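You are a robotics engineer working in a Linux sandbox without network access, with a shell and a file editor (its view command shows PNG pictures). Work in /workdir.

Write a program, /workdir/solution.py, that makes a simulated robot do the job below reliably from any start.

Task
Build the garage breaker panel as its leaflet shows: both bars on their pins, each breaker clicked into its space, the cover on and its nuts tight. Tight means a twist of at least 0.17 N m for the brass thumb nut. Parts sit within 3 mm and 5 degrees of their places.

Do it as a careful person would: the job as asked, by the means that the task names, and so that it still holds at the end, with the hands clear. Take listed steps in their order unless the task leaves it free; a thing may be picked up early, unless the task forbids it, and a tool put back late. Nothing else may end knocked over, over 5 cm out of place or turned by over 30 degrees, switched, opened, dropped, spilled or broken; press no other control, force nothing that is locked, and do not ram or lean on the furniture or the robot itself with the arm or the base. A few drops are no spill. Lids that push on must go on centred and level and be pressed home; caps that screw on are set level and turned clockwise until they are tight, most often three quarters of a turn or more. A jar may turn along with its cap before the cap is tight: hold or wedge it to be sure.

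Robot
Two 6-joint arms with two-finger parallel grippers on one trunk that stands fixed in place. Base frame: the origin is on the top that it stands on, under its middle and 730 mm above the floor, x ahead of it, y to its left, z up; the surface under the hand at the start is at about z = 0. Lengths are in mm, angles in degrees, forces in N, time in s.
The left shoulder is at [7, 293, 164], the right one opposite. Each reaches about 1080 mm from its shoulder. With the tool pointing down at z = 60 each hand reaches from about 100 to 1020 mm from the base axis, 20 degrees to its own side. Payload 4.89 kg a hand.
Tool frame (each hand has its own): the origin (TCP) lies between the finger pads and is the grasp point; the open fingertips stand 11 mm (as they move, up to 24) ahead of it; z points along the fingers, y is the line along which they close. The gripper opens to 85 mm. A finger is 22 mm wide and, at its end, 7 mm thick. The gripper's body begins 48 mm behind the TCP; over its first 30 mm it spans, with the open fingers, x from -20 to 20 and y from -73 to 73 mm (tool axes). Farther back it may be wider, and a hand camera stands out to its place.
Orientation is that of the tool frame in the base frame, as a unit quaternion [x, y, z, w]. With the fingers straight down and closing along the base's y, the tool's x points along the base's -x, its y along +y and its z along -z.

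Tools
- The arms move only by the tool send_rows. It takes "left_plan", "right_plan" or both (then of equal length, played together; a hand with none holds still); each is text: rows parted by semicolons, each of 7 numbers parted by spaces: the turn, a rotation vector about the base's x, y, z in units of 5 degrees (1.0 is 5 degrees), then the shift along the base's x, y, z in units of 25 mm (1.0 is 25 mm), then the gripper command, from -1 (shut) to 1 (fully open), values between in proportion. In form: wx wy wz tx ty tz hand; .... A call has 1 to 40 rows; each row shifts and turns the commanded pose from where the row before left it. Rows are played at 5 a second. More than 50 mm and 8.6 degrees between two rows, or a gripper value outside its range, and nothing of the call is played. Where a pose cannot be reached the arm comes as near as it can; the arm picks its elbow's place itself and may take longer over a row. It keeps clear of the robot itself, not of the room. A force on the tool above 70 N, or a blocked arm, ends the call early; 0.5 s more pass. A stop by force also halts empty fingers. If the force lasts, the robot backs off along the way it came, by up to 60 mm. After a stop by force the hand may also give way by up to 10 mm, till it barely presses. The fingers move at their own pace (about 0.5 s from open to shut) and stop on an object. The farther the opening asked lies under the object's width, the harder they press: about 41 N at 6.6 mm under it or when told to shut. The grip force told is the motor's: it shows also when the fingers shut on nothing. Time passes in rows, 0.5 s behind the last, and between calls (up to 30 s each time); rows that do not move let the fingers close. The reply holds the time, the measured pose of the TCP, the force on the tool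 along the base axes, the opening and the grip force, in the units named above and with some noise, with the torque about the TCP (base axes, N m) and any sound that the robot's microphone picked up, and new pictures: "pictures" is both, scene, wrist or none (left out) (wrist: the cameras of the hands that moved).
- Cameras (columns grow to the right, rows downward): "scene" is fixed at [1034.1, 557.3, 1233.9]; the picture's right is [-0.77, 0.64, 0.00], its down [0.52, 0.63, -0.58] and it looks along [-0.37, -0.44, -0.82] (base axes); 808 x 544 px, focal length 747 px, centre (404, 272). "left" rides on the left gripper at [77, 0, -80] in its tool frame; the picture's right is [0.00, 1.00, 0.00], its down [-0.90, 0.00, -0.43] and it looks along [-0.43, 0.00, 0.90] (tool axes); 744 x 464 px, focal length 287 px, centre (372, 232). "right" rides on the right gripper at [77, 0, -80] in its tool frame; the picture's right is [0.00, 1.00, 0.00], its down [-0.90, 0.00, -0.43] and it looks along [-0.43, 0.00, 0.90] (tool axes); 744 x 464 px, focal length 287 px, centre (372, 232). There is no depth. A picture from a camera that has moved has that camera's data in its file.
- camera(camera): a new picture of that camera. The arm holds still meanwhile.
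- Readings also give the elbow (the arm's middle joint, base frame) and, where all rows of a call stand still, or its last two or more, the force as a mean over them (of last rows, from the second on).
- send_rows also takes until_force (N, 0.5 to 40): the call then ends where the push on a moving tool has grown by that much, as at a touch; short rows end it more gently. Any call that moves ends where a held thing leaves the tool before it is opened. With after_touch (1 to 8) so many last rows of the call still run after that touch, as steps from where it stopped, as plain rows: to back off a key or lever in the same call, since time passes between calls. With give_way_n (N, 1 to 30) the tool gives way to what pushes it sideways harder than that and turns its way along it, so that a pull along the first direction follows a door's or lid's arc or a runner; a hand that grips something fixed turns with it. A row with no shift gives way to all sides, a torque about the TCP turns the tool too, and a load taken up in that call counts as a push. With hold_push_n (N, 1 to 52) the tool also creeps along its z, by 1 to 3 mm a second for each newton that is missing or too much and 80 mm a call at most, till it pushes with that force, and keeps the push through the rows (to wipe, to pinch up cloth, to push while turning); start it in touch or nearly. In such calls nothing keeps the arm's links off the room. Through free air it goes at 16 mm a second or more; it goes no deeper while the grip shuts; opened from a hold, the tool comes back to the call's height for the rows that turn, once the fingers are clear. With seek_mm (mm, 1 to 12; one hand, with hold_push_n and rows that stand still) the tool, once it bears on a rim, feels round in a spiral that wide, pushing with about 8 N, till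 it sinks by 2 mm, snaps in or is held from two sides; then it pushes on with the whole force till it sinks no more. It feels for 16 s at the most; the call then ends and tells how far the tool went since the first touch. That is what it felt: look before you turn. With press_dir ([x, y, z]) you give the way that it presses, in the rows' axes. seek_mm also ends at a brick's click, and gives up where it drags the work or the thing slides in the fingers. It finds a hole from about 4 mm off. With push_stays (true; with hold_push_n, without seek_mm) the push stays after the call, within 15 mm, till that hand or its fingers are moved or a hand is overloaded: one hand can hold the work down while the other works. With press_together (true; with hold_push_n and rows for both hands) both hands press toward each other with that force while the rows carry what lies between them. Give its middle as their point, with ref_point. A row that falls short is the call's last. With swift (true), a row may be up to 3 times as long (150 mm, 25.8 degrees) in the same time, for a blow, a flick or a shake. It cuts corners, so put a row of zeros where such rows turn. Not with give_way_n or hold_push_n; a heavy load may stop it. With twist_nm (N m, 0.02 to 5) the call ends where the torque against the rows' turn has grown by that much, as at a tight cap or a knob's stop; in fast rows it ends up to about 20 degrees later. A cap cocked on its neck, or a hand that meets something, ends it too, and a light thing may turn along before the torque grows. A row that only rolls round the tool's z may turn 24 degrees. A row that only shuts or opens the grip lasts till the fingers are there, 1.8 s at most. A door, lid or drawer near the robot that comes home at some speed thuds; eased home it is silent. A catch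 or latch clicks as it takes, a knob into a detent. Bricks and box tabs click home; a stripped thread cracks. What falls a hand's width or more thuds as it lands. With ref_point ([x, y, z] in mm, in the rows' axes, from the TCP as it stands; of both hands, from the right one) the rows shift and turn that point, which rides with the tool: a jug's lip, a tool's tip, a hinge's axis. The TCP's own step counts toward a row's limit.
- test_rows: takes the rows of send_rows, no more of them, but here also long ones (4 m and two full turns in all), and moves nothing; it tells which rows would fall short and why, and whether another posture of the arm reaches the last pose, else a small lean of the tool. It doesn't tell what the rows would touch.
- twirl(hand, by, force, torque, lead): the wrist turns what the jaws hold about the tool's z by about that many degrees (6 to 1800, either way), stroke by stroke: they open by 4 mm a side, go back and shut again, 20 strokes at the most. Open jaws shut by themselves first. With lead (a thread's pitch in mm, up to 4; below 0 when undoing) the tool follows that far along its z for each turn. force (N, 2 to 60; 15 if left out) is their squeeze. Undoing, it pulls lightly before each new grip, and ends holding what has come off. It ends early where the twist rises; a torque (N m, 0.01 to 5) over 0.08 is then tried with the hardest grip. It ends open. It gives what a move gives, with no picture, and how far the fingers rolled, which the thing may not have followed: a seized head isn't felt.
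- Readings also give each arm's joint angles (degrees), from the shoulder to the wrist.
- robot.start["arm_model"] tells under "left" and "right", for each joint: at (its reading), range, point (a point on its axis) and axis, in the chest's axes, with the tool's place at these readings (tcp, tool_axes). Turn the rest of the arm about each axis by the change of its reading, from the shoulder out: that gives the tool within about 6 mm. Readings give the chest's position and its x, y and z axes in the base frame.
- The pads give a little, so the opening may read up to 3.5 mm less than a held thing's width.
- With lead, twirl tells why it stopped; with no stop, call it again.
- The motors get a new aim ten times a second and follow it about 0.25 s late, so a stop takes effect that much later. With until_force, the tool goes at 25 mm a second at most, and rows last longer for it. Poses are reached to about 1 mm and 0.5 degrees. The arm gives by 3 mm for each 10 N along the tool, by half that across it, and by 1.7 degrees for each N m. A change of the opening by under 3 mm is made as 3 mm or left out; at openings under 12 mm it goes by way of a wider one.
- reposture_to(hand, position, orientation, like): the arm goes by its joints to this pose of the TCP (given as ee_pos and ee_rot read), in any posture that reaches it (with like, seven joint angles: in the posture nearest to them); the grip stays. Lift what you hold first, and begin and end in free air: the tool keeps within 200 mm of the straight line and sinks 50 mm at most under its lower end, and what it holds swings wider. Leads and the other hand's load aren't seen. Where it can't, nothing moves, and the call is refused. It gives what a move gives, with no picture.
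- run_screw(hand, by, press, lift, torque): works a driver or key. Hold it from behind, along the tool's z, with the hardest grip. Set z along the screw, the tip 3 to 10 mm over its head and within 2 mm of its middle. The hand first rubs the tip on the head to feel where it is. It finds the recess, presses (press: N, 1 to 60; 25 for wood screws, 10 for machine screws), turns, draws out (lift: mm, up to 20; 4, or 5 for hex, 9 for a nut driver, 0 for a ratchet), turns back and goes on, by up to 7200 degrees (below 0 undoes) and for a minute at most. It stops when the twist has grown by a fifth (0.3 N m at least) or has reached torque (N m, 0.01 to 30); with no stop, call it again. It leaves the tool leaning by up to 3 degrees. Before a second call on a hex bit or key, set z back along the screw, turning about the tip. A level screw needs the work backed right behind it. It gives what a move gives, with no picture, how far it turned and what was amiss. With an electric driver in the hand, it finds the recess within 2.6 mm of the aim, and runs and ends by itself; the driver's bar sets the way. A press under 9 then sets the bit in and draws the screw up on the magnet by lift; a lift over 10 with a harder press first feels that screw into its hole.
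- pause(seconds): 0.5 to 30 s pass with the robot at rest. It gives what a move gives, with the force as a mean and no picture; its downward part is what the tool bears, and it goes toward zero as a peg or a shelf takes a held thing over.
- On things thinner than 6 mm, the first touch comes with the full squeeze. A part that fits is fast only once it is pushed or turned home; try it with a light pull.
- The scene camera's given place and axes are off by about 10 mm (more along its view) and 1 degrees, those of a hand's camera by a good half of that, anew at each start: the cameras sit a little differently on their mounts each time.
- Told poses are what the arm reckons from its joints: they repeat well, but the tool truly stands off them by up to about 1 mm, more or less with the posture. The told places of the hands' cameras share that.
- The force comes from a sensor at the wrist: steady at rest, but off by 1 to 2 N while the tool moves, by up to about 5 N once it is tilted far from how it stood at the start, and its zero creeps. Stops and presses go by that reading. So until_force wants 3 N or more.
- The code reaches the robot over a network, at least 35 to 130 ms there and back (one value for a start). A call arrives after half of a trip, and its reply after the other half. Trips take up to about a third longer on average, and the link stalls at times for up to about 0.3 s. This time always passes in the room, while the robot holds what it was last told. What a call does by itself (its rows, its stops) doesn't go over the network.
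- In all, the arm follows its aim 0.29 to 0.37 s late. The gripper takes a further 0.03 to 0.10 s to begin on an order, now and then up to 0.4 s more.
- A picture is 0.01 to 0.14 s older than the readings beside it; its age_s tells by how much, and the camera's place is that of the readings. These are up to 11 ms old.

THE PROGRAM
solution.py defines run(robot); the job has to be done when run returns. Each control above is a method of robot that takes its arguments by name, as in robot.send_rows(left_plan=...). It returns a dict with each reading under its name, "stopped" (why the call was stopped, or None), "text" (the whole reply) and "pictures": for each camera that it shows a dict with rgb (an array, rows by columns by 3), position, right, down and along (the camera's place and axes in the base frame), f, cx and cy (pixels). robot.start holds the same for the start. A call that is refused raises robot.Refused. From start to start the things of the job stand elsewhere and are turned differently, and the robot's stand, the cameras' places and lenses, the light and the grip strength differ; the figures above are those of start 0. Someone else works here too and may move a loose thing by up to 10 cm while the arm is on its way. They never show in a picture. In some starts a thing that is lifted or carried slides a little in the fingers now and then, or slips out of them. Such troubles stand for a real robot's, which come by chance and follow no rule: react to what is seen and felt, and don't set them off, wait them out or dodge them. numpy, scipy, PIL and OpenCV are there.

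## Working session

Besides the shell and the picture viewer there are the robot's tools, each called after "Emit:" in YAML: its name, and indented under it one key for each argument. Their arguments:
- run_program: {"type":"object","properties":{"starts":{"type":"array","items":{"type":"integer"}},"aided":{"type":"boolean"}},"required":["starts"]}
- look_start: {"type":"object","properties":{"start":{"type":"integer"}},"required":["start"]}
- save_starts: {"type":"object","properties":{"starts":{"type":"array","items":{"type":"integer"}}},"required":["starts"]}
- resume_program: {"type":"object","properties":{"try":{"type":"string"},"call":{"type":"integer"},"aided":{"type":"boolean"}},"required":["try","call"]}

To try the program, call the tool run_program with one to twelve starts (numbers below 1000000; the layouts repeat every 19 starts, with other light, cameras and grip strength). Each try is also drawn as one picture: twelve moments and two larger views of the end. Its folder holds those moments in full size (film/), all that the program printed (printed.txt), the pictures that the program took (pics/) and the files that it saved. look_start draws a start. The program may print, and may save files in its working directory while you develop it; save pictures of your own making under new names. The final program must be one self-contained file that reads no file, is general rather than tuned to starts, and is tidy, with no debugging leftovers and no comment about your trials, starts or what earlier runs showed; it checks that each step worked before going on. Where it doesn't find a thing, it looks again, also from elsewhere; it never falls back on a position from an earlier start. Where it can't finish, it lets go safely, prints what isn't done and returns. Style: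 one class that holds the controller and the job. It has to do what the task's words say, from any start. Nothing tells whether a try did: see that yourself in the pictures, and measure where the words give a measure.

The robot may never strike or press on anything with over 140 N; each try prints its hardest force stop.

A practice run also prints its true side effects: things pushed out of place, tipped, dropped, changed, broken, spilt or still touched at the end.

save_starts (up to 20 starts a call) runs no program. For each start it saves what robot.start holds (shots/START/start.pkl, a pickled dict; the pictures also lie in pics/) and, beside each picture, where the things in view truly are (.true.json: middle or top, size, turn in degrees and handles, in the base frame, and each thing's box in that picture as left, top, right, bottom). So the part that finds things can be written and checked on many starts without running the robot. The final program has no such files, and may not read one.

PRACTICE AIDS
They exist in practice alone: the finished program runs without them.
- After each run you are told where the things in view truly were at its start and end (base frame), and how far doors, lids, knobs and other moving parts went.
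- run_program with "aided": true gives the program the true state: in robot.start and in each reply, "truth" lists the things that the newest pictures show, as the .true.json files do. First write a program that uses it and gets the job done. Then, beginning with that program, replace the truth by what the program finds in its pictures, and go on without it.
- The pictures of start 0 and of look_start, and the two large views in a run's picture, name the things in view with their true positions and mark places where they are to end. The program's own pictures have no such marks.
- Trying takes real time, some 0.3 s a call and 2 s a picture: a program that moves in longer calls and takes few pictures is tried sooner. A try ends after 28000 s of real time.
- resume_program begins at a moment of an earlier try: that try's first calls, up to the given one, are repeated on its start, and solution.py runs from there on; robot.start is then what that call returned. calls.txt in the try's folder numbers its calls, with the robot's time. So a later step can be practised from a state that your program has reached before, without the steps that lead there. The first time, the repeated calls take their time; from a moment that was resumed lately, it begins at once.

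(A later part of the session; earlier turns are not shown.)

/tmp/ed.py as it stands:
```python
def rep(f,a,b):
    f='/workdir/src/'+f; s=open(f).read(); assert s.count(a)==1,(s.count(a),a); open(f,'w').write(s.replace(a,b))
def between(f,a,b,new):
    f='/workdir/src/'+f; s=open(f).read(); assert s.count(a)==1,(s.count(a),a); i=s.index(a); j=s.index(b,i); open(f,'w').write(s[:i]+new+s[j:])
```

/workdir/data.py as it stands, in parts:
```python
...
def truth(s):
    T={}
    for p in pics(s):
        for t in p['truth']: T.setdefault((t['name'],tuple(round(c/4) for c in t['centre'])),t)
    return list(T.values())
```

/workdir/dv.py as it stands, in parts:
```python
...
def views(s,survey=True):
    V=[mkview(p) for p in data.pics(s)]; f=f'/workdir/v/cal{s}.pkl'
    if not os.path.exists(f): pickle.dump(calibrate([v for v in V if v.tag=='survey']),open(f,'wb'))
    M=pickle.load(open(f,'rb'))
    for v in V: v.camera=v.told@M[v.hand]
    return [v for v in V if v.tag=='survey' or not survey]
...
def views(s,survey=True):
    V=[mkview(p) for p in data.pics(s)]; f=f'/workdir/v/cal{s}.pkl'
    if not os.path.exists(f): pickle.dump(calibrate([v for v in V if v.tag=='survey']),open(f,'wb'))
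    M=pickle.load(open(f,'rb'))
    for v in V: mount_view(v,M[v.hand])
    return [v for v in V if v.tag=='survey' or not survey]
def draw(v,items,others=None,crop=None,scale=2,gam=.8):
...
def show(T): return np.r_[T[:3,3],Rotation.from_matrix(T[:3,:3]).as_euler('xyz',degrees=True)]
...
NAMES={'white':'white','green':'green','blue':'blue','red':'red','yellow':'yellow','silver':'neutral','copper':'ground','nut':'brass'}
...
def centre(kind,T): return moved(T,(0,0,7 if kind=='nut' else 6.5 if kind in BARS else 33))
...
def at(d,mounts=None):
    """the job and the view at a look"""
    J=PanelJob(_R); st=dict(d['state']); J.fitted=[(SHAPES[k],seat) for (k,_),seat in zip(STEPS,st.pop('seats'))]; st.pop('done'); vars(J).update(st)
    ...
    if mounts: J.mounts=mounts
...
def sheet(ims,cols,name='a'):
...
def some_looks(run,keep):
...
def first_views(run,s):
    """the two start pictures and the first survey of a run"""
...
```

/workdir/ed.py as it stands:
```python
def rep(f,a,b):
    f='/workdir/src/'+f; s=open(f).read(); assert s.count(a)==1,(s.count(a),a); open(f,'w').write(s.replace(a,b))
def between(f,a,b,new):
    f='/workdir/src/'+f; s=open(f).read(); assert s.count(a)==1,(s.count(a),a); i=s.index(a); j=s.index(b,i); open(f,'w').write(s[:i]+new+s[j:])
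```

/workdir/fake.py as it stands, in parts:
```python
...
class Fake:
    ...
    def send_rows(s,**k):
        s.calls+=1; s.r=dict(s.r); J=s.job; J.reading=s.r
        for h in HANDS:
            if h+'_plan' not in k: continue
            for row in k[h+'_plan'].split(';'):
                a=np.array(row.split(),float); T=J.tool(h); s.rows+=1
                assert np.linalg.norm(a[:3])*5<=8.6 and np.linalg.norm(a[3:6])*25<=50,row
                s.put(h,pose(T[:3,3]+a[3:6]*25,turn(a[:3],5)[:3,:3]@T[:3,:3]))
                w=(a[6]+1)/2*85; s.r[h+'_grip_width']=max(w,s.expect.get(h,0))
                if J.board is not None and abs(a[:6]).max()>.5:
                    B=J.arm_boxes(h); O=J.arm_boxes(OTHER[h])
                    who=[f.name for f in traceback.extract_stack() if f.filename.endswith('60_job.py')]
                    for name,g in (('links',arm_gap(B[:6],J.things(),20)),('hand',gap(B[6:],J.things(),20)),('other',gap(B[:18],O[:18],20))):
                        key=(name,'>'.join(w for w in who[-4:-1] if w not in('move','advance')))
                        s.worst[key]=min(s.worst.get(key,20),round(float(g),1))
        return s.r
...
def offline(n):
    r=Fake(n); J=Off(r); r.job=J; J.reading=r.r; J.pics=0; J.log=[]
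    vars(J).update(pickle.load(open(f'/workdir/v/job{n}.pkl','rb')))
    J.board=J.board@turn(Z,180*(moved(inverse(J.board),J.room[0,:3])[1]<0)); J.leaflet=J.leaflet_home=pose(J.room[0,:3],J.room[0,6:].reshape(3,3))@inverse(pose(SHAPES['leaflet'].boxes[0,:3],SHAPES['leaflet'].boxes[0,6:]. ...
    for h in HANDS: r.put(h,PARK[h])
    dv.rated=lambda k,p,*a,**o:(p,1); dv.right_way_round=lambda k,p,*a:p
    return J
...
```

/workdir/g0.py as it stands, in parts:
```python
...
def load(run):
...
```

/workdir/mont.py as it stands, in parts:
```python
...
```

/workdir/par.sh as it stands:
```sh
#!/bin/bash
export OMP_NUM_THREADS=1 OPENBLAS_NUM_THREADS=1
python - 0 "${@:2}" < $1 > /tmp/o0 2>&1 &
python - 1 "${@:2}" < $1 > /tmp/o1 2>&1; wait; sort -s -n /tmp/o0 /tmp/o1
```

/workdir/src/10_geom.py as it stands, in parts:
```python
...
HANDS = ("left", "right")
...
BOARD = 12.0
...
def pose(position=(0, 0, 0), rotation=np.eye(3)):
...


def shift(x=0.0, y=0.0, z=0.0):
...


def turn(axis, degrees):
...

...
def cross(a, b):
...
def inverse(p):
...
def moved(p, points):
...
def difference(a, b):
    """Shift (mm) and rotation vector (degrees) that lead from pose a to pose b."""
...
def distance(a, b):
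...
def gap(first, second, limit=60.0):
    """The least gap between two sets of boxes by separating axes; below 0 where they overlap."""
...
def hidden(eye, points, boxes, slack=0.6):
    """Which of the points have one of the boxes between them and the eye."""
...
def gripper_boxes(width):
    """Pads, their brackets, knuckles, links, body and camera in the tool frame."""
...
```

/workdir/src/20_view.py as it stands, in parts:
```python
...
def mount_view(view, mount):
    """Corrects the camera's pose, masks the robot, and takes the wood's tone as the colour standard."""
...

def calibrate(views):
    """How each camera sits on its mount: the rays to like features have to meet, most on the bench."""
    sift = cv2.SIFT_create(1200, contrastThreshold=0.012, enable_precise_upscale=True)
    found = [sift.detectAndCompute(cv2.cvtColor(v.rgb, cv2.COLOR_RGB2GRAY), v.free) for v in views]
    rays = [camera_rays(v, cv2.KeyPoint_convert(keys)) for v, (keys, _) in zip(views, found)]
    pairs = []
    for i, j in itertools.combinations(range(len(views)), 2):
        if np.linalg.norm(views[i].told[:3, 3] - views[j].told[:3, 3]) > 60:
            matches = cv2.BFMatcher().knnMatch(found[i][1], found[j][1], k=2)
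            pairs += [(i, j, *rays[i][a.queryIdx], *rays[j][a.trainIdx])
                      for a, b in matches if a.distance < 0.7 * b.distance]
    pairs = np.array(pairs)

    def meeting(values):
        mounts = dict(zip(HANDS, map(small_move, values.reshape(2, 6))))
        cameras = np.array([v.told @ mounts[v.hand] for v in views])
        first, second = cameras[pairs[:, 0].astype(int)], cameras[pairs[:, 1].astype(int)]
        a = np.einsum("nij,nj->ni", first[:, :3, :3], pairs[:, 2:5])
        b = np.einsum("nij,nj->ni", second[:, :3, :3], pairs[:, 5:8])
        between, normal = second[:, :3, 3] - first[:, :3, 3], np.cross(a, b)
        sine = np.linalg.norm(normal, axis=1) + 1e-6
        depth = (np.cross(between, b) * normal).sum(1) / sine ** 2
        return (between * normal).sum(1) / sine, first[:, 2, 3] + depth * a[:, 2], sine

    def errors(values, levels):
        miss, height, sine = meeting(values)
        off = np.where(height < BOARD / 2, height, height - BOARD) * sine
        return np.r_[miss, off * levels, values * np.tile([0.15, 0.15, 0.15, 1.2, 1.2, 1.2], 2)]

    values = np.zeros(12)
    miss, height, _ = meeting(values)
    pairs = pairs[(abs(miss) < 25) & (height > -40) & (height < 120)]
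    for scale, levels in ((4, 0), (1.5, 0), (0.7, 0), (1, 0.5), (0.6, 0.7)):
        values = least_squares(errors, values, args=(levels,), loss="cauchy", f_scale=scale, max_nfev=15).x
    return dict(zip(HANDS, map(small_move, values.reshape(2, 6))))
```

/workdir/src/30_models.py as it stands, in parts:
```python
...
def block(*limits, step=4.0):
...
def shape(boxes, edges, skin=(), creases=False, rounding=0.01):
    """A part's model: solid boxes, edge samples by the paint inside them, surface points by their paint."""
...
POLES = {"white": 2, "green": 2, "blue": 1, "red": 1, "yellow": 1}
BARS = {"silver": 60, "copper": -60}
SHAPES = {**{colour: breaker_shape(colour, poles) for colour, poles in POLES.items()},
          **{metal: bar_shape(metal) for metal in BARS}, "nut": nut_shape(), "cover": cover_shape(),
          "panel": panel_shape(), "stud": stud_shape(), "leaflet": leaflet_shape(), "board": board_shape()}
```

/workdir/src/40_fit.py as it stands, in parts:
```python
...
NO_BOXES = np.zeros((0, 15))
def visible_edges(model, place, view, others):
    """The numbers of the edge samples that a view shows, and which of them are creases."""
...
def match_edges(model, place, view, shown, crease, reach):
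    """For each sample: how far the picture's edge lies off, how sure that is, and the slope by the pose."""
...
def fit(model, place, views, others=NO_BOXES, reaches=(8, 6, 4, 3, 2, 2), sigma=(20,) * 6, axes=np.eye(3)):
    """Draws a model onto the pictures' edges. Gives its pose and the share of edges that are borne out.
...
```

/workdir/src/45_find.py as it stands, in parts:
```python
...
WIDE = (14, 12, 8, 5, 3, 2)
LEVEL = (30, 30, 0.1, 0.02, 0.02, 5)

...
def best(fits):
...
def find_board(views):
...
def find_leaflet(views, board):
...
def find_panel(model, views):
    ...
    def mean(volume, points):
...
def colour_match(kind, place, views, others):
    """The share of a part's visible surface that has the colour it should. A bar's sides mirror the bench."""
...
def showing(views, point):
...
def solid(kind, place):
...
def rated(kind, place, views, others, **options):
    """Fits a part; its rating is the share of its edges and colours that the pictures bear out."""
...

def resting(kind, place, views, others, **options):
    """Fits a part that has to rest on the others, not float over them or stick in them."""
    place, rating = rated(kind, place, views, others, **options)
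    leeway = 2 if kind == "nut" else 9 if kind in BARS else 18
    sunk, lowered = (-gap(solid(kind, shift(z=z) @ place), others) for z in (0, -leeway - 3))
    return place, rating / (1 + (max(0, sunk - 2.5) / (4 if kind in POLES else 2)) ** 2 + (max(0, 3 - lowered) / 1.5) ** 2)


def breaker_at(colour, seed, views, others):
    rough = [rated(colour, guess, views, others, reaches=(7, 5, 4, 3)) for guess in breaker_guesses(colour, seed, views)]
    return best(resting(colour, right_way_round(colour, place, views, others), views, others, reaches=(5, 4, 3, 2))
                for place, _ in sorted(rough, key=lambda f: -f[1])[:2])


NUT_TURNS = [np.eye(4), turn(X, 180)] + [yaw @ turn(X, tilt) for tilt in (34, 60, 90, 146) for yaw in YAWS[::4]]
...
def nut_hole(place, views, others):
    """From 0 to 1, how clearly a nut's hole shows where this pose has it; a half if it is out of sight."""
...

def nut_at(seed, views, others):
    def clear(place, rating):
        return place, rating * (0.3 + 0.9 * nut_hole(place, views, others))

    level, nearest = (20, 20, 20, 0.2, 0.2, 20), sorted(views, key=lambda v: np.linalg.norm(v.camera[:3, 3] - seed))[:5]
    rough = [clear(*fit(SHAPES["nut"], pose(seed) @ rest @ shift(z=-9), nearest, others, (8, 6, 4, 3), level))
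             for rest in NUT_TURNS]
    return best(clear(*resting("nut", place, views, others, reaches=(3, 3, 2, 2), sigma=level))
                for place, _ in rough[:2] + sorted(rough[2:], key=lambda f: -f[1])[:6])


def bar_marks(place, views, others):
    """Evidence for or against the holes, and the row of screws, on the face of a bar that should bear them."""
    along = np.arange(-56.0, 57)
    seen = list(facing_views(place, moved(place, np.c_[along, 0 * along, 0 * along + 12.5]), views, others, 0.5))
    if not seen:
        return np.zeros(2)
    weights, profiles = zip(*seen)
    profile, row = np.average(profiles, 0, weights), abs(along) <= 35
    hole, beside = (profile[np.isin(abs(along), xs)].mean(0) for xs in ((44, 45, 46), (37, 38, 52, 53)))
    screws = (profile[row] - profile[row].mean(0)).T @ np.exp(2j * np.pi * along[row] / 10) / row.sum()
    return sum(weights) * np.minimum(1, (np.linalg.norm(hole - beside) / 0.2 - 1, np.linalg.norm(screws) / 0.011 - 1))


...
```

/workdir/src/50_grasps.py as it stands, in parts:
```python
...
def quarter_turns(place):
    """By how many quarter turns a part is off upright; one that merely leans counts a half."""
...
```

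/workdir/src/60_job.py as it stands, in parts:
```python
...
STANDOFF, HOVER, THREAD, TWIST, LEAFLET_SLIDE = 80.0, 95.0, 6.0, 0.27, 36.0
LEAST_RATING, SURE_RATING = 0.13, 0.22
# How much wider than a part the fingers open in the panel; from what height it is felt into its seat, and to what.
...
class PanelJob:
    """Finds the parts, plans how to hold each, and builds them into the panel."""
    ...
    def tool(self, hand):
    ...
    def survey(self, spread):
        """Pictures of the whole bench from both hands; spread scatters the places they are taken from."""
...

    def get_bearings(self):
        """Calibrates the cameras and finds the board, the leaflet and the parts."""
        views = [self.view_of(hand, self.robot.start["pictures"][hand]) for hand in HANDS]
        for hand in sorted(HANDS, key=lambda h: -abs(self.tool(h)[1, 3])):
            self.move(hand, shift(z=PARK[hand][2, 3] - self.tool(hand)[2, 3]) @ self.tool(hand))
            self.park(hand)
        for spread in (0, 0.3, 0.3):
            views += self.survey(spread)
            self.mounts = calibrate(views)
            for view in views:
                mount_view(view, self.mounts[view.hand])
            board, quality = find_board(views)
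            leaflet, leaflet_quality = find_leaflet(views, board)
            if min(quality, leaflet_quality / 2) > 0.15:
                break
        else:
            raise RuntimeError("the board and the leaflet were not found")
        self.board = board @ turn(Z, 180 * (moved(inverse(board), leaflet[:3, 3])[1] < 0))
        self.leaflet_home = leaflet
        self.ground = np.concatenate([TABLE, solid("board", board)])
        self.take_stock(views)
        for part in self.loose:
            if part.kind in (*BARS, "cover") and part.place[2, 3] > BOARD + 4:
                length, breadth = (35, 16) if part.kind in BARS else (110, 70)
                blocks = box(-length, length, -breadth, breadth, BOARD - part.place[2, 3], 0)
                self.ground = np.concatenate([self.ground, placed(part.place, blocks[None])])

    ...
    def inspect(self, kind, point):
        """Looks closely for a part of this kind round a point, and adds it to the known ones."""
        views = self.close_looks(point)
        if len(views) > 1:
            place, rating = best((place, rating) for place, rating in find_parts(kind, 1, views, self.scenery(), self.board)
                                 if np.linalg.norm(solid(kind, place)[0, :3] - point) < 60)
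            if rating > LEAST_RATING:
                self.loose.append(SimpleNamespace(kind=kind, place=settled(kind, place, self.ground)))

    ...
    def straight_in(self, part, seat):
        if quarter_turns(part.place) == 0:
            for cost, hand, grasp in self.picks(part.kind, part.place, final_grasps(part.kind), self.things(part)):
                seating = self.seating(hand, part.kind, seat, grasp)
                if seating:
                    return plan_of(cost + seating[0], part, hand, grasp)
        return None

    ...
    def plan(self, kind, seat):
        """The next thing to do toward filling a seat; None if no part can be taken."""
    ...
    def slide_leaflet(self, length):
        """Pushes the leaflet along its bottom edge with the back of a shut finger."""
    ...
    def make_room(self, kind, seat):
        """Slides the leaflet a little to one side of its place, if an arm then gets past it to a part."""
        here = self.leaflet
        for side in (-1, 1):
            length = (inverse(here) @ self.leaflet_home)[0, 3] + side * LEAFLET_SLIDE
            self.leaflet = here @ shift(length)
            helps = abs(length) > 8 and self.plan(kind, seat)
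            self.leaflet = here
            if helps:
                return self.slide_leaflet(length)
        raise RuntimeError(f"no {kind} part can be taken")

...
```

```bash
cd /workdir && python - <<'EOF'
from ed import *
between('20_view.py','def calibrate','    sift =','''def calibrate(views, landmarks=()):
    """How each camera sits on its mount.

    The rays to like features have to meet, most of them on the bench, and the edges of the landmarks
    (models with level poses) have to lie where the pictures show them.
    """
''')
between('20_view.py','    pairs = np.array(pairs)','    def errors','''    pairs = np.array(pairs)
    edges = [(k, i, match_edges(model, place, view, *shown, 3)) for k, (model, place) in enumerate(landmarks)
             for i, view in enumerate(views) if len((shown := visible_edges(model, place, view, NO_BOXES))[0])]

    def mounts(values):
        return dict(zip(HANDS, map(small_move, values[:12].reshape(2, 6))))

    def meeting(cameras):
        first, second = cameras[pairs[:, 0].astype(int)], cameras[pairs[:, 1].astype(int)]
        a = np.einsum("nij,nj->ni", first[:, :3, :3], pairs[:, 2:5])
        b = np.einsum("nij,nj->ni", second[:, :3, :3], pairs[:, 5:8])
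        between, normal = second[:, :3, 3] - first[:, :3, 3], np.cross(a, b)
        sine = np.linalg.norm(normal, axis=1) + 1e-6
        depth = (np.cross(between, b) * normal).sum(1) / sine ** 2
        return (between * normal).sum(1) / sine, first[:, 2, 3] + depth * a[:, 2], sine

''')
s=open('src/20_view.py').read(); i=s.index('    def errors')
s=s[:i]+'''    def errors(values, levels):
        mounted = mounts(values)
        cameras = np.array([view.told @ mounted[view.hand] for view in views])
        miss, height, sine = meeting(cameras)
        off = np.where(height < BOARD / 2, height, height - BOARD) * sine
        terms = [miss, off * levels, values[:12] * np.tile([0.15, 0.15, 0.15, 1.2, 1.2, 1.2], 2)]
        for k, i, (offset, score, slopes) in edges:
            place, (x, y, yaw) = landmarks[k][1], values[12:].reshape(-1, 3)[k]
            seen = views[i].camera @ inverse(cameras[i]) @ place @ shift(x, y) @ turn(Z, yaw)
            terms.append(EW * score * (offset - slopes @ np.r_[difference(place, seen)]))
        return np.concatenate(terms)

    values = np.zeros(12 + 3 * len(landmarks))
    miss, height, _ = meeting(np.array([view.told for view in views]))
    pairs = pairs[(abs(miss) < 25) & (height > -40) & (height < 120)]
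    for scale, levels in ((4, 0), (1.5, 0), (0.7, 0), (1, 0.5), (0.6, 0.7)):
        values = least_squares(errors, values, args=(levels,), loss="cauchy", f_scale=scale, max_nfev=15).x
    return mounts(values)
'''
open('src/20_view.py','w').write(s)
EOF
cat > /tmp/p.py <<'EOF'
from dv import *
import dv,sys
S=[int(a) for a in sys.argv[2:]] or [1,2,4,6,7,9,10,12,13,14,16,18]
for s in S[int(sys.argv[1])::2]:
    J,V,tr=first_views('013',s); old=pickle.load(open(f'v/job{s}.pkl','rb')); out=[]
    def use(M):
        for v in V: mount_view(v,M[v.hand])
    def err():
        E=[]
        for p in old['loose']:
            if p.kind in POLES or p.kind=='nut':
                T,q=fit(SHAPES[p.kind],p.place,showing(V,p.place[:3,3]),reaches=(5,3,2,2),sigma=(9,9,9,.2,.2,3)); c=centre(p.kind,T)
                e=min((np.array(t['centre'])-c for t in tr if t['name'].startswith(NAMES[p.kind])),key=np.linalg.norm,default=np.ones(3)*9)
                if np.linalg.norm(e)<6 and q>.25: E.append(e)
        E=np.array(E); return '[%4.1f %4.1f %4.1f|%.1f]'%(*E.mean(0),np.sqrt((E[:,:2]**2).sum(1).mean()))
    M=calibrate(V); use(M); out.append(err())
    b,q=find_board(V); P,q=find_panel(SHAPES['panel'],V)
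    for w,lm in ((1,[(SHAPES['panel'],P)]),(2,[(SHAPES['panel'],P)]),(1,[(SHAPES['board'],b)]),(1,[(SHAPES['panel'],P),(SHAPES['board'],b)])):
        lm=[(m,shift(z=z-T[2,3])@T) for (m,T) in lm for z in [12 if m is SHAPES['panel'] else 0]]
        use(M); dv.EW=w; t=time.time(); use(calibrate(V,lm)); out.append(err())
    print(s,*out,round(time.time()-t,1),flush=True)
EOF
./par.sh /tmp/p.py
```

```text
1 [ 0.5  0.5  1.0|0.9] [ 0.6  0.5  0.4|0.9] [ 0.6  0.5  0.4|0.9] [ 0.5  0.5  0.3|0.9] [ 0.6  0.5  0.3|0.9] 4.0
2 [ 0.9 -0.0  0.2|1.1] [ 0.9  0.0  0.0|1.0] [ 0.8  0.0  0.0|1.0] [ 0.9  0.0  0.1|1.0] [ 0.9  0.0 -0.0|1.0] 4.0
4 [ 0.1  0.3  0.6|0.6] [ 0.0  0.3  0.5|0.6] [ 0.0  0.3  0.6|0.6] [ 0.0  0.3  0.5|0.6] [ 0.0  0.3  0.5|0.6] 4.4
6 [-0.4 -0.2  0.6|0.6] [-0.3 -0.3  0.2|0.6] [-0.3 -0.3  0.3|0.6] [-0.5 -0.2  0.4|0.6] [-0.4 -0.3  0.1|0.6] 4.3
7 [ 0.1 -0.1  0.2|0.4] [-0.0 -0.1  0.2|0.4] [-0.1 -0.1  0.3|0.4] [ 0.0 -0.1  0.1|0.4] [-0.0 -0.1  0.2|0.4] 4.1
9 [-0.9 -0.6  2.6|1.2] [-0.7 -0.4  0.6|0.9] [-0.6 -0.4  0.4|0.8] [-0.8 -0.5  1.4|1.1] [-0.7 -0.4  0.6|0.9] 4.6
10 [ 0.0  0.1  1.9|0.6] [-0.0 -0.0  1.0|0.6] [ 0.0 -0.1  0.9|0.6] [-0.0  0.1  1.3|0.6] [-0.0 -0.1  0.9|0.6] 4.9
12 [-0.6 -0.2 -0.0|0.8] [-0.3 -0.1 -0.2|1.3] [-0.4 -0.1 -0.1|1.3] [-0.3 -0.1 -0.3|1.3] [-0.3 -0.1 -0.2|1.3] 4.6
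13 [-0.4  0.4  0.6|0.7] [-0.5  0.4  0.7|0.7] [-0.5  0.4  0.8|0.7] [-0.5  0.4  0.7|0.7] [-0.5  0.4  0.7|0.7] 4.7
14 [-0.6 -0.0  0.5|0.7] [-0.7 -0.1  0.6|0.7] [-0.7 -0.2  0.6|0.8] [-0.7 -0.1  0.6|0.8] [-0.7 -0.2  0.6|0.8] 4.7
16 [-0.0 -0.2  0.5|0.7] [-0.3 -0.4  0.5|0.8] [-0.4 -0.4  0.6|0.9] [-0.1 -0.2  0.6|0.6] [-0.4 -0.5  0.5|0.9] 5.1
18 [ 0.1  0.4  0.9|0.8] [-0.0  0.4  0.9|0.7] [-0.1  0.3  1.0|0.7] [ 0.0  0.4  1.0|0.7] [-0.1  0.4  0.9|0.7] 4.3
```

```bash
cd /workdir && python - <<'EOF'
from ed import *
rep('20_view.py','EW * score','score')
rep('45_find.py','LEVEL = (30, 30, 0.1, 0.02, 0.02, 5)','LEVEL = (30, 30, 0.005, 0.002, 0.002, 5)')
between('60_job.py','        for spread in (0, 0.3, 0.3):','        self.leaflet_home = leaflet','''        for spread in (0, 0.3, 0.3):
            views += self.survey(spread)
            self.true_up(views)
            board, board_quality = find_board(views)
            panel, panel_quality = find_panel(self.assembly, views)
            leaflet, leaflet_quality = find_leaflet(views, board)
            if min(board_quality, panel_quality, leaflet_quality / 2) > 0.15:
                break
        else:
            raise RuntimeError("the board, the panel and the leaflet were not all found")
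        self.true_up(views, [(SHAPES["board"], board), (self.assembly, panel)])
        board, _ = fit(SHAPES["board"], board, views, sigma=LEVEL)
        self.board = board @ turn(Z, 180 * (moved(inverse(board), leaflet[:3, 3])[1] < 0))
''')
rep('60_job.py','''    def get_bearings(self):''','''    def true_up(self, views, landmarks=()):
        self.mounts = calibrate(views, landmarks)
        for view in views:
            mount_view(view, self.mounts[view.hand])

    def get_bearings(self):''')
EOF
for s in 1 2 4 6; do echo == $s; grep -n "SETBACK\|NONE\|not seen" runs/013_start$s/log.txt | cut -c1-180; grep -c . runs/013_start$s/printed.txt; done; sed -n 326,336p runs/013_start1/log.txt | cut -c1-220;  sed -n 133,143p runs/013_start6/log.txt | cut -c1-220; sed -n 312,326p runs/013_start2/log.txt | cut -c1-220
```

```text
== 1
335:SETBACK the fingers met something on the way to the red part
4
== 2
325:SETBACK the blue part slipped out of the right hand
591:SETBACK no nut part is in sight
621:SETBACK no nut part is in sight
657:SETBACK no nut part is in sight
694:SETBACK no nut part is in sight
724:SETBACK no nut part is in sight
760:SETBACK no nut part is in sight
797:SETBACK no nut part is in sight
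827:SETBACK no nut part is in sight
11
== 4
101:PLAN call 56 step 2 white NONE 11s
175:PLAN call 90 step 2 white NONE 5s
2
== 6
142:SETBACK the fingers met something on the way to the blue part
3
221 confirm>look CAM r
     fit sight 53 0.49 moved [ 0.8  1.7 -0.2 -0.   0.   0.1]
     rated confirm green 0.42 moved [ 0.1 -0.9  0.4  0.   0.   0.2] truth-est [0.1 0.  0.1]
PLAN call 221 step 8 red red right HANDOVER cost 3.3 part [ 727.2 -451.3   21.2   30.1   91.6   -9.8] w 74 tilt 14
222 579 pick>travel  r 19  [ 720.2 -466.6  103.2] F [ 0.  -0.1  0.2] M -0.01 0.00 -0.05 w 85.3 
223 pick>look CAM r
     rated review blue 0.66 moved [ 1.1 -1.  -0.1 -0.   0.   0.2] truth-est [ 0.2  1.2 -0.2]
     rated review red 0.57 moved [ 0.  -0.4 -0.2  0.1  0.1 -0.2] truth-est [ 1.  -0.4 -0.4]
224 584 pick>take  r 10 7 [ 735.2 -459.6   40. ] F [ 0.2 -0.4  0.5] M 0.08 0.00 -0.04 w 85.3 stopped in row 9 (right hand): the force on the tool changed by as much as was asked; the commanded pose now lies on the row's 
SETBACK the fingers met something on the way to the red part
225 586 let_go>back_off  r 5  [ 716.7 -468.5  117.3] F [ 0.3 -0.5 -0.5] M 0.07 0.00 -0.03 w 85.3 
     rated confirm white 0.56 moved [-0.2 -0.   0.6 -0.1 -0.1 -0. ] truth-est [-0.1 -0.9 -0.3]
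PLAN call 78 step 3 blue blue left HANDOVER cost 1.3 part [237.6  -4.4  21.4 -49.7 -79.7 -49.7] w 74 tilt 0
79 186 pick>park>travel  r 15  [ 450.1 -409.5  380.3] F [0.8 0.2 0.4] M 0.00 0.12 0.00 w 54.4 
80 190 pick>travel  l 16  [228.4  14.4 109.4] F [ 0.3 -0.1  1.1] M 0.05 0.05 0.00 w 85.1 
81 pick>look CAM l
     rated review blue 0.63 moved [ 0.2 -0.  -0.1  0.   0.   0. ] truth-est [-0.2 -0.2 -0.3]
     rated review nut 0.46 moved [-0.2  0.2  0.  -0.  -0.   0. ] truth-est [ 0.5 -0.2  0.1]
     rated review nut 0.37 moved [-0.2 -0.1  0.   0.  -0.  -1.2] truth-est [ 51.7 -97.4   0.1]
82 194 pick>take  l 11 7 [228.1  14.2  41.1] F [-0.3 -0.2  1.5] M 0.02 0.00 -0.02 w 85.1 stopped in row 10 (left hand): the force on the tool changed by as much as was asked; the commanded pose now lies on the row's line
SETBACK the fingers met something on the way to the blue part
83 196 let_go>back_off  l 5  [228.2  14.6 121.8] F [0.2 0.3 0.1] M -0.05 0.02 -0.02 w 85.1 
     fit sight 56 0.50 moved [ 1.2  0.2 -0.1 -0.  -0.  -0. ]
     rated confirm red 0.41 moved [-0.2 -0.9  1.   0.  -0.  -0.1] truth-est [ 0.1  0.7 -0.9]
PLAN call 207 step 9 blue blue right HANDOVER cost 1.7 part [ 694.2 -120.1   21.5   62.2  -73.5   62.2] w 58 tilt 0
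208 547 pick>park>travel  l 14  [450.1 409.6 380.5] F [ 0.9 -0.1 -0.6] M 0.01 0.14 -0.01 w 54.0 
209 551 pick>travel  r 13  [ 683.7 -147.5  113.5] F [-0.5  0.1  0. ] M -0.01 -0.05 -0.01 w 69.1 
210 pick>look CAM r
     rated review blue 0.66 moved [ 0.  -0.2 -0.1  0.1  0.   0.5] truth-est [ 1.  -0.2 -0.4]
     rated review nut 0.36 moved [ 0.6  0.2  0.  -0.   0.   0.8] truth-est [ 1.5 -0.   0. ]
211 556 pick>take  r 11 7 [ 684.3 -148.4   32.7] F [0.  0.5 0.3] M -0.06 0.02 0.00 w 69.1 
212 558 pick>take>grip  r 2  [ 684.2 -148.5   33.2] F [0.1 0.3 1.1] M -0.10 0.09 0.00 w 58.0 
213 560 lift  r 3 18 [ 683.8 -148.6   47.9] F [ 0.   0.5 -1.3] M -0.07 0.03 -0.01 w 58.0 
214 562 lift  r 6  [ 684.4 -148.6  128.7] F [ 0.3  0.1 -1.3] M -0.02 0.07 0.00 w 58.0 
215 565 hand_over>travel  r 28  [703.1 -63.4 131.3] F [-0.6 -0.6  0.9] M 0.04 -0.06 -0.02 w 0.0 stopped in row 11 (right hand): the held thing left the tool; the commanded pose is now the measured one heard: thud
SETBACK the blue part slipped out of the right hand
216 569 let_go>park>travel  r 15  [ 449.4 -409.2  379.7] F [0.4 0.5 0.1] M -0.05 0.07 -0.01 w 0.0 
```

```bash
cd /workdir && cat > /tmp/t.py <<'EOF'
from dv import *
ims=[]
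for run,n in (('013_start6',81),('013_start1',223)):
    d=some_looks(run,lambda k:k==n)[n]; J,v=at(d); h=d['hand']; T=J.tool(h)
    P=[p for p in J.loose if distance(p.place,T@shift(z=80))[0]<130]
    for p in P: print(p.kind,show(inverse(T@shift(z=80))@p.place))
    G=shape(list(gripper_boxes(85)[:4]),[('any',block(-11,11,42.5,49.5,-27,10.6,step=2)+block(-11,11,-49.5,-42.5,-27,10.6,step=2))],creases=True)
    v.robot=NO_BOXES
    ims.append(draw(v,[(SHAPES[p.kind],p.place) for p in P]+[(G,T@shift(z=68))],scale=1.4))
sheet(ims,2)
EOF
python - < /tmp/t.py
```

```text
blue [ -20.92   -0.06    8.   -141.99   90.   -141.89]
nut [ -72.2    59.52   17.5  -180.     -0.    121.59]
nut [  37.9    56.67   17.51 -180.      0.    114.52]
nut [ -70.92 -100.32   15.4     0.     -0.    106.88]
blue [ 94.71 -14.7  -12.63  33.33  75.67 125.44]
red [ 12.66  -0.06   2.7    0.06 -75.22  -0.11]
```

View /workdir/v/a.png

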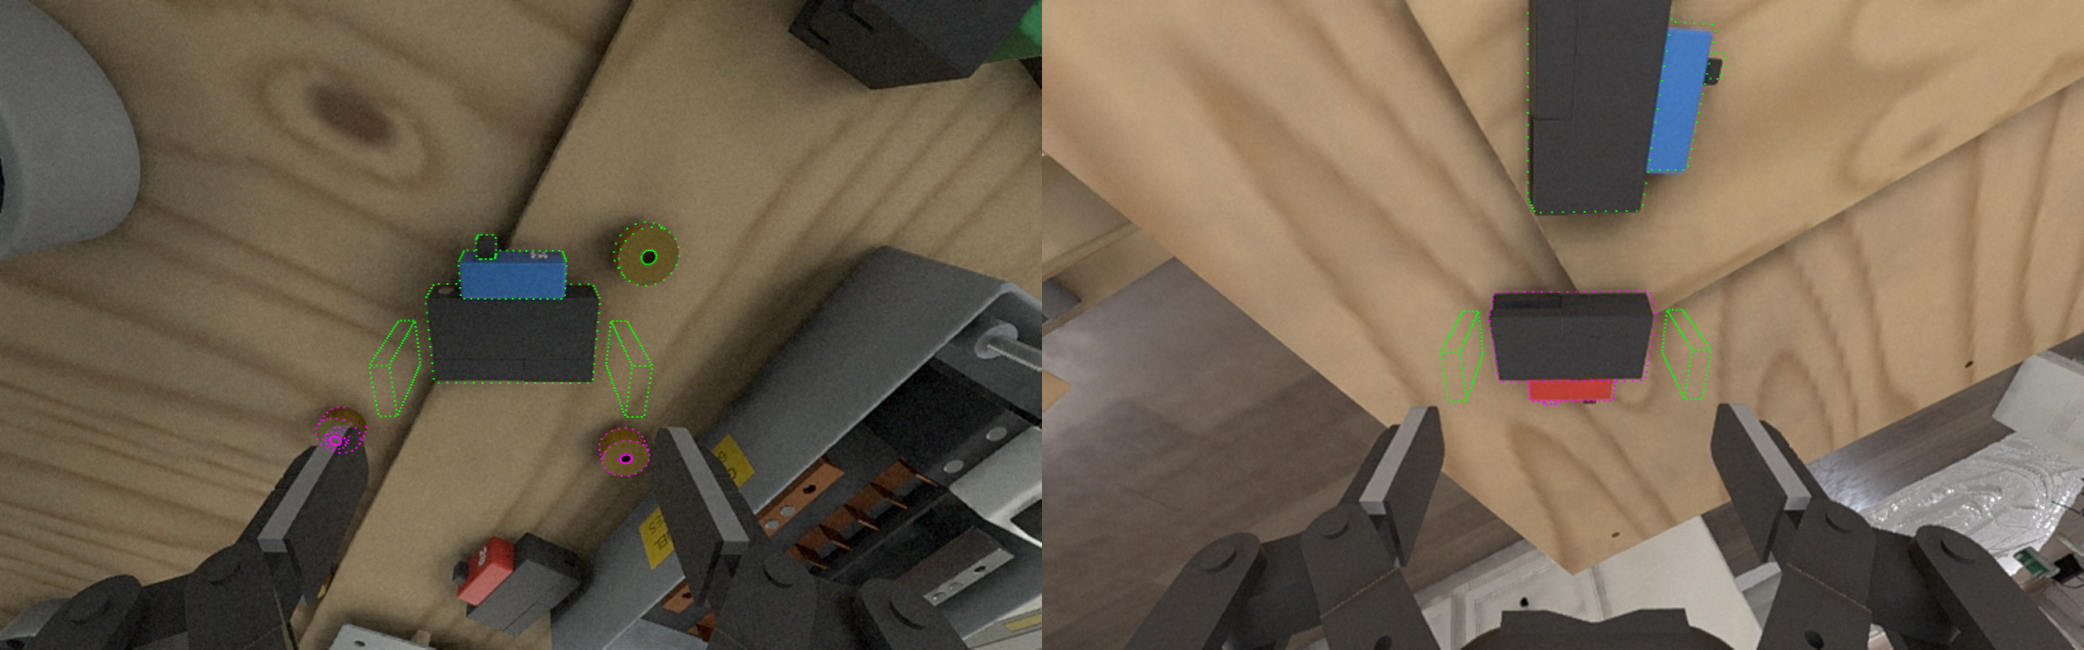

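```bash
cd /workdir && sed -n 143,215p runs/013_start6/log.txt | cut -c1-200 | grep "blue\|PLAN"; echo; sed -n 336,400p runs/013_start1/log.txt | cut -c1-200 | grep "red\|PLAN"; echo; sed -n 326,385p runs/013_start2/log.txt | cut -c1-200 | grep "blue\|PLAN"; echo;  sed -n 96,240p runs/013_start9/log.txt | cut -c1-200 | grep "copper\|PLAN"
```

```text
     rated review blue 0.00 moved [ 0.5 -3.7  1.8  3.1  1.8 -5.5] truth-est 
     rated review blue 0.67 moved [-0.8  0.2 -1.4  1.3 -0.4 -0.2] truth-est 
     rated review blue 0.66 moved [-0.3  0.7 -2.   1.3 -0.   0. ] truth-est 
     rated review blue 0.59 moved [-0.1  0.1 -1.8  1.5 -1.6  0.1] truth-est 
     find blue 1 [([278.0, 18.0, 21.0], 1, 0.72), ([387.0, 222.0, 21.0], 1, 0.04)]
     rated review blue 0.67 moved [ 0.   0.  -1.4  1.2 -0.4 -0. ] truth-est 
     rated review blue 0.66 moved [-0.   0.  -2.   1.3 -0.  -0. ] truth-est 
     rated review blue 0.59 moved [ 0.   0.  -1.8  1.5 -1.6 -0. ] truth-est 
     rated review blue 0.71 moved [-0.  0.  0. -0.  0. -0.] truth-est 
PLAN call 110 step 3 blue blue left HANDOVER cost 1.7 part [293.6 314.8  21.4 -70.6 -68.4 -70.6] w 58 tilt 0
     rated review blue 0.69 moved [-0.3 -0.7 -0.1 -0.1  0.  -0. ] truth-est [-0.3 -0.1 -0.2]
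     gauge blue moved(tool axes) [ 0.2 -0.1  0.2  0.   0.1  0. ] truth-est [ 0.4  0.2 -0.3]

     rated review red 0.55 moved [ 0.2  0.3 -1.1  0.8 -0.  -0.7] truth-est 
     rated review red 0.01 moved [-10.3   3.7  10.1   8.7  18.8  -4. ] truth-est 
     find red 1 [([713.0, -500.0, 8.0], 1, 0.47), ([663.0, -106.0, 20.0], 1, 0.03)]
     rated review red 0.55 moved [ 0.   0.  -1.1  0.7 -0.  -0. ] truth-est 
     rated review red 0.49 moved [ 0.2 -0.1  0.2  0.4  0.2  0. ] truth-est 
PLAN call 252 step 8 red red right HANDOVER cost 1.3 part [ 690.8 -475.2    9.5   37.7   84.1  -37.7] w 74 tilt 0
     rated review red 0.54 moved [ 0.2 -0.6 -0.2  0.1  0.1  0. ] truth-est [ 1.   0.4 -0.2]
     gauge red moved(tool axes) [   0.8   -0.2   -1.2 -180.    -0.    -0.6] truth-est [ 0.3  2.2 -0.1]

     rated review blue 0.55 moved [-0.1 -0.3 -0.4  1.  -0.1  0.7] truth-est 
     find blue 1 [([714.0, -66.0, 20.0], 1, 0.61), ([679.0, -395.0, 21.0], 1, 0.03)]
     rated review blue 0.55 moved [ 0.   0.  -0.4  1.  -0.  -0. ] truth-est 
     rated review blue 0.61 moved [-0.  0.  0. -0.  0. -0.] truth-est 
PLAN call 248 step 9 blue blue right HANDOVER cost 1.5 part [694.4 -39.2  21.5  94.5 -48.7  94.5] w 74 tilt 0
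     rated review blue 0.70 moved [-0.4  0.3 -0.1  0.1  0.   0.3] truth-est [ 0.8 -0.4 -0.3]

     find copper 1 [([564.0, 119.0, 49.0], 1, 0.05), ([553.0, -22.0, 42.0], 1, 0.05)]
     find copper 1 [([552.0, -20.0, 40.0], 0, 0.04), ([565.0, 101.0, 37.0], 0, 0.01)]
     find copper 1 [([561.0, 77.0, 45.0], 0, 0.15), ([552.0, -254.0, 24.0], 0, 0.05)]
     find copper 1 [([552.0, -281.0, 26.0], 0, 0.1), ([562.0, 81.0, 42.0], 2, 0.08)]
STOCK leaflet [388.9 -54.9  -0.1  -0.   -0.   81.6] panel [543.2  54.7  11.4  -0.    0.  -94.9] missing {'copper': 1}
SETBACK no copper part is in sight
     find copper 1 [([550.0, -294.0, 24.0], 0, 0.23), ([559.0, 57.0, 38.0], 0, 0.03)]
     rated review copper 0.24 moved [ 0.   0.  -0.  -0.  -0.1  0. ] truth-est 
PLAN call 128 step 1 copper copper right  cost 2.4 part [ 550.5 -294.3   17.1   -0.    -0.    90.6] w 12 tilt 0
```

```bash
cd /workdir && python - <<'EOF'
from ed import *
between('45_find.py','def resting','def breaker_at','''def steadiness(kind, place, others):
    """From 0 to 1, how well a part rests on the others rather than floats over them or sticks in them."""
    leeway = 2 if kind == "nut" else 9 if kind in BARS else 18
    sunk, lowered = (-gap(solid(kind, shift(z=z) @ place), others) for z in (0, -leeway - 3))
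    return 1 / (1 + (max(0, sunk - 2.5) / (4 if kind in POLES else 2)) ** 2 + (max(0, 3 - lowered) / 1.5) ** 2)


def resting(kind, place, views, others, **options):
    place, rating = rated(kind, place, views, others, **options)
    return place, rating * steadiness(kind, place, others)


''')
between('45_find.py','def nut_at','def bar_marks','''def nut_at(seed, views, others):
    def clear(place, rating):
        return place, rating * (0.3 + 0.9 * nut_hole(place, views, others))

    def remoteness(view):
        return np.linalg.norm(view.camera[:3, 3] - seed) + 1e3 * hidden(view.camera[:3, 3], seed[None], view.robot)[0]

    level, nearest = (20, 20, 20, 0.2, 0.2, 20), sorted(views, key=remoteness)[:5]
    rough = [clear(*fit(SHAPES["nut"], pose(seed) @ rest @ shift(z=-9), nearest, others, (8, 6, 4, 3), level))
             for rest in NUT_TURNS]
    leaning = sorted(rough[2:], key=lambda f: -f[1] * steadiness("nut", f[0], others) ** 0.5)
    return best(clear(*resting("nut", place, views, others, reaches=(3, 3, 2, 2), sigma=level))
                for place, _ in rough[:2] + leaning[:6])


''')
rep('60_job.py','''        if quarter_turns(part.place) == 0:
            for cost''','''        if quarter_turns(part.place) < (0.5 if part.kind == "nut" else 1):
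            for cost''')
between('60_job.py','        here = self.leaflet\n        for side','        raise RuntimeError(f"no {kind} part can be taken")','''        here, home = self.leaflet, (inverse(self.leaflet) @ self.leaflet_home)[0, 3]
        for share, side in itertools.product((0.6, 1), (-LEAFLET_SLIDE, LEAFLET_SLIDE)):
            self.leaflet = here @ shift(home + share * side)
            helps = abs(home + side) > 8 and self.plan(kind, seat)
            self.leaflet = here
            if helps:
                return self.slide_leaflet(home + side)
''')
rep('60_job.py','''            if rating > LEAST_RATING:
                self.loose.append''','''            if rating > FAIR_RATING:
                self.loose.append''')
rep('60_job.py','LEAST_RATING, SURE_RATING = 0.13, 0.22','LEAST_RATING, FAIR_RATING, SURE_RATING = 0.13, 0.17, 0.22')
EOF
cat > detect_test.txt <<'EOF'
from dv import *
import sys,dv
class R:
    class Refused(Exception): pass
def job(s):
    r=R(); r.start=pickle.load(open(f'shots/{s}/start.pkl','rb')); return PanelJob(r)
S=[int(a) for a in sys.argv[2:]] or list(range(19))
for s in S[int(sys.argv[1])::2]:
    V=views(s); V=[v for k,v in enumerate(V) if k not in (3,9)]; tr=data.truth(s); t0=time.time()
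    J=job(s); J.survey=lambda sp:V[2:]; J.move=J.park=lambda *a,**k:None; it=iter(V); J.view_of=lambda *a:next(it)
    VA=views(s,False)
    def close(c):
        log.append("INSPECT"); W=sorted([v for v in showing(VA,c) if not hidden(v.camera[:3,3],c[None],v.robot)[0]],key=lambda v:np.linalg.norm(v.camera[:3,3]-c))[:3]
        for v in W: mount_view(v,J.mounts[v.hand])
        return W
    J.close_looks=close
    log=[]; fp=dv.__dict__.setdefault('fp0',dv.find_parts)
    def spy(kind,n,*a):
        t=time.time();F=fp(kind,n,*a); log.append(kind[:3]+' '+' '.join(('|' if k==n else '')+'%.2f'%q for k,(T,q) in enumerate(F[:n+1]) if k>=n-1)); return F
    dv.find_parts=spy
    J.get_bearings()
    E=[]
    for t in tr:
        P=[p for p in J.loose if p.kind!='cover' and t['name'].startswith(NAMES[p.kind])]
        if P: E.append(min(np.linalg.norm(t['centre']-centre(p.kind,p.place)) for p in P))
    print(s,round(time.time()-t0),len(J.loose),'maxerr %.1f'%max(E),'; '.join(log),[quarter_turns(p.place) for p in J.loose if p.kind in (*BARS,'nut')],flush=True)
    pickle.dump({k:getattr(J,k) for k in ('board','panel','bare_wood','ground','leaflet','leaflet_home','loose','mounts')},open(f'v/job{s}.pkl','wb'))
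EOF
mkdir -p v/oldjob && cp v/job*.pkl v/oldjob/ && python - <<'EOF'
s=open('/workdir/fake.py').read(); i=s.index("    J.board=J.board@turn"); j=s.index("\n",i); open('/workdir/fake.py','w').write(s[:i]+s[j+1:])
EOF
cp detect_test.txt /tmp/p.py; time ./par.sh /tmp/p.py
```

```text
0 36 17 maxerr 1.8 cov 0.65 |0.65; whi 0.65 |0.02; gre 0.55; blu 0.51; red 0.51 |0.00; yel 0.55 |0.00; sil 0.43 |0.03; cop 0.35 |0.04; nut 0.43 |0.02 [0, 0, 0, 0, 0, 0]
1 39 17 maxerr 1.5 cov 0.69 |0.69; whi 0.59 |0.01; gre 0.54; blu 0.55 |0.00; red 0.56 |0.26; yel 0.44 |0.00; sil 0.38 |0.06; cop 0.32 |0.05; nut 0.29 |0.06 [0, 0, 0, 0, 0, 0.5]
2 40 17 maxerr 1.6 cov 0.65 |0.65; whi 0.55 |0.04; gre 0.50; blu 0.50 |0.00; red 0.45; yel 0.39 |0.00; sil 0.38 |0.05; cop 0.29 |0.03; nut 0.10 |0.03; INSPECT; nut 0.37 |0.09 [0, 0, 0, 0, 0, 0.5]
3 36 17 maxerr 1.2 cov 0.67 |0.67; whi 0.66 |0.07; gre 0.58; blu 0.62; red 0.56; yel 0.52 |0.00; sil 0.45 |0.10; cop 0.36 |0.07; nut 0.47 |0.06 [0, 0, 0, 0, 0, 0]
4 37 17 maxerr 1.2 cov 0.67 |0.67; whi 0.60 |0.02; gre 0.54; blu 0.41 |0.02; red 0.56; yel 0.47; sil 0.38 |0.04; cop 0.34 |0.04; nut 0.44 |0.05 [0, 0, 0, 0, 0, 0]
5 41 17 maxerr 1.6 cov 0.65 |0.65; whi 0.59 |0.01; gre 0.47; blu 0.44 |0.00; red 0.40; yel 0.41 |0.00; sil 0.35 |0.04; cop 0.27 |0.01; nut 0.12 |0.02; INSPECT; nut 0.18 |0.13 [0, 0, 0, 0, 0, 0.5]
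6 34 17 maxerr 1.1 cov 0.70 |0.70; whi 0.64 |0.04; gre 0.63; blu 0.58; red 0.55; yel 0.45 |0.00; sil 0.48 |0.05; cop 0.35 |0.01; nut 0.45 |0.02 [0, 0, 0, 0, 0, 2]
7 35 17 maxerr 0.9 cov 0.67 |0.67; whi 0.58 |0.07; gre 0.56; blu 0.44; red 0.46 |0.00; yel 0.45; sil 0.38 |0.02; cop 0.35 |0.04; nut 0.18 |0.00; INSPECT; nut 0.45 |0.07 [0, 0, 0, 0, 1, 0.5]
8 35 17 maxerr 1.0 cov 0.69 |0.69; whi 0.42 |0.04; gre 0.51; blu 0.55; red 0.45 |0.00; yel 0.43 |0.00; sil 0.43 |0.06; cop 0.32 |0.04; nut 0.32 |0.01 [0, 0, 0, 0, 0, 0.5]
9 38 17 maxerr 1.5 cov 0.62 |0.62; whi 0.52 |0.06; gre 0.47; blu 0.47; red 0.31; yel 0.37; sil 0.28 |0.09; cop 0.23 |0.02; nut 0.39 |0.03 [0, 0, 0, 0, 0, 0]
10 34 17 maxerr 1.1 cov 0.52 |0.52; whi 0.60 |0.02; gre 0.52; blu 0.54; red 0.51 |0.00; yel 0.48; sil 0.30 |0.09; cop 0.31 |0.02; nut 0.38 |0.05 [0, 0, 0, 0, 0, 0]
11 35 17 maxerr 1.8 cov 0.70 |0.70; whi 0.65 |0.01; gre 0.65; blu 0.58; red 0.55; yel 0.62 |0.00; sil 0.50 |0.07; cop 0.45 |0.02; nut 0.24 |0.08 [0, 0, 0, 0, 0, 1]
12 39 16 maxerr 55.4 cov 0.67 |0.67; whi 0.69 |0.05; gre 0.60; blu 0.62; red 0.58; yel 0.60; sil 0.47 |0.10; cop 0.36 |0.06; nut 0.13 |0.09; INSPECT; nut 0.17 |0.12; INSPECT; nut 0.20 |0.20; INSPECT; nut 0.31 |0.14 [0, 0, 0, 0, 0]
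13 34 17 maxerr 1.6 cov 0.62 |0.62; whi 0.68 |0.01; gre 0.64; blu 0.59; red 0.55; yel 0.56 |0.00; sil 0.39 |0.05; cop 0.37 |0.04; nut 0.44 |0.08 [0, 0, 0, 0, 0, 0]
14 36 17 maxerr 1.1 cov 0.70 |0.70; whi 0.65 |0.02; gre 0.62; blu 0.63; red 0.48; yel 0.53; sil 0.47 |0.10; cop 0.38 |0.04; nut 0.50 |0.06 [0, 0, 0, 0, 0, 0]
15 36 17 maxerr 1.4 cov 0.68 |0.68; whi 0.54 |0.02; gre 0.49; blu 0.52; red 0.47; yel 0.39 |0.00; sil 0.42 |0.09; cop 0.34 |0.03; nut 0.23 |0.02 [0, 0, 0, 0, 0, 1]
16 35 17 maxerr 1.9 cov 0.66 |0.66; whi 0.59 |0.06; gre 0.52; blu 0.48 |0.04; red 0.53; yel 0.48; sil 0.49 |0.03; cop 0.30 |0.01; nut 0.43 |0.02 [0, 0, 0, 0, 0, 0]
17 37 17 maxerr 1.4 cov 0.68 |0.68; whi 0.62 |0.01; gre 0.57; blu 0.53 |0.11; red 0.53; yel 0.54; sil 0.33 |0.11; cop 0.36 |0.06; nut 0.45 |0.08 [0, 0, 0, 0, 0, 0]
18 36 16 maxerr 1.8 cov 0.60 |0.60; whi 0.54 |0.01; gre 0.51; blu 0.51 |0.00; red 0.38; yel 0.46; sil 0.34 |0.10; cop 0.29 |0.01; nut 0.16 |0.06; INSPECT; nut 0.30 |0.20; INSPECT; nut 0.22 |0.13; INSPECT; nut 0.14 |0.10 [0, 0, 0, 0, 2]
real	6m6.329s
user	11m33.582s
sys	0m2.314s
```

```bash
cd /workdir && cat > /tmp/t.py <<'EOF'
from dv import *
ims=[]
for s in (5,12,18,11):
    new=pickle.load(open(f'v/job{s}.pkl','rb')); old=pickle.load(open(f'v/oldjob/job{s}.pkl','rb'))
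    p=[p for p in old['loose'] if p.kind=='nut' and quarter_turns(p.place) in(0.5,1)][0]; c=centre('nut',p.place)
    print(s,c,p.place[:3,2],[(t['centre'],t['size']) for t in data.truth(s) if t['name'].startswith('brass') and np.linalg.norm(t['centre']-c)<20], moved(inverse(new['board']),c))
    VA=views(s,False)
    for v in VA: mount_view(v,new['mounts'][v.hand])
    W=sorted([v for v in showing(VA,c) if not hidden(v.camera[:3,3],c[None],v.robot)[0]],key=lambda v:np.linalg.norm(v.camera[:3,3]-c))[:6]
    print('   ',[round(np.linalg.norm(v.camera[:3,3]-c)) for v in W])
    O=np.r_[new['ground']]
    for V in (W[:3],W):
        T,q=fit(SHAPES['nut'],p.place,V,O,(3,3,2,2),(20,20,20,.2,.2,20)); print('   ',round(q,2),centre('nut',T),'hole',round(nut_hole(T,V,O),2),'col',round(colour_match('nut',T,V,O),2),'steady',round(steadiness('nut',T,O),2))
    T2,q=nut_at(c,W[:3],O); print('    nut_at',q,centre('nut',T2),T2[:3,2])
    ims+=[draw(v,[(SHAPES['nut'],T)][:m],crop=(c,85),scale=4) for m in (0,1) for v in W]
sheet(ims,12)
EOF
python - < /tmp/t.py
```

```text
5 [811.69  89.47   8.75] [0.55 0.08 0.83] [([811.0, 90.0, 9.0], [25.0, 25.0, 14.0])] [  61.55 -180.57    8.75]
    [210, 408, 474, 480, 481, 498]
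    0.29 [811.88  89.62   7.95] hole 0.85 col 0.57 steady 1.0
    0.3 [811.88  89.94   7.82] hole 0.84 col 0.53 steady 1.0
    nut_at 0.17811335261680852 [811.88  89.64   7.95] [0.56 0.07 0.83]
12 [711.59 123.57  10.94] [0.84 0.21 0.5 ] [([714.0, 124.0, 9.0], [25.0, 25.0, 14.0])] [ 113.1  -175.75   10.94]
    [190, 238, 373, 439, 443, 457]
    0.25 [712.1  123.33   8.86] hole 0.5 col 0.85 steady 1.0
    0.27 [711.8  122.97  10.1 ] hole 0.5 col 0.89 steady 1.0
    nut_at 0.16594199731060377 [711.65 123.59  10.82] [0.84 0.21 0.5 ]
18 [730.85  91.89  11.2 ] [1.   0.08 0.  ] [] [  54.32 -184.3    11.2 ]
    [202, 440, 443, 450, 454, 474]
    0.33 [731.01  91.93  11.14] hole 0.23 col 0.93 steady 1.0
    0.37 [731.1   92.17  10.75] hole 0.1 col 0.94 steady 1.0
    nut_at 0.1570598066707673 [731.    91.92  11.15] [1.   0.08 0.  ]
11 [ 708.35 -111.13   11.2 ] [1.   0.02 0.  ] [([708.0, -110.0, 12.0], [25.0, 25.0, 14.0])] [-125.07 -184.64   11.2 ]
    [189, 271, 275, 309, 431, 435]
    0.38 [ 707.86 -111.22   10.85] hole 0.5 col 0.86 steady 1.0
    0.35 [ 707.76 -110.94   12.17] hole 0.16 col 0.91 steady 1.0
    nut_at 0.2476221838510459 [ 707.91 -111.23   10.71] [1.   0.03 0.  ]
```

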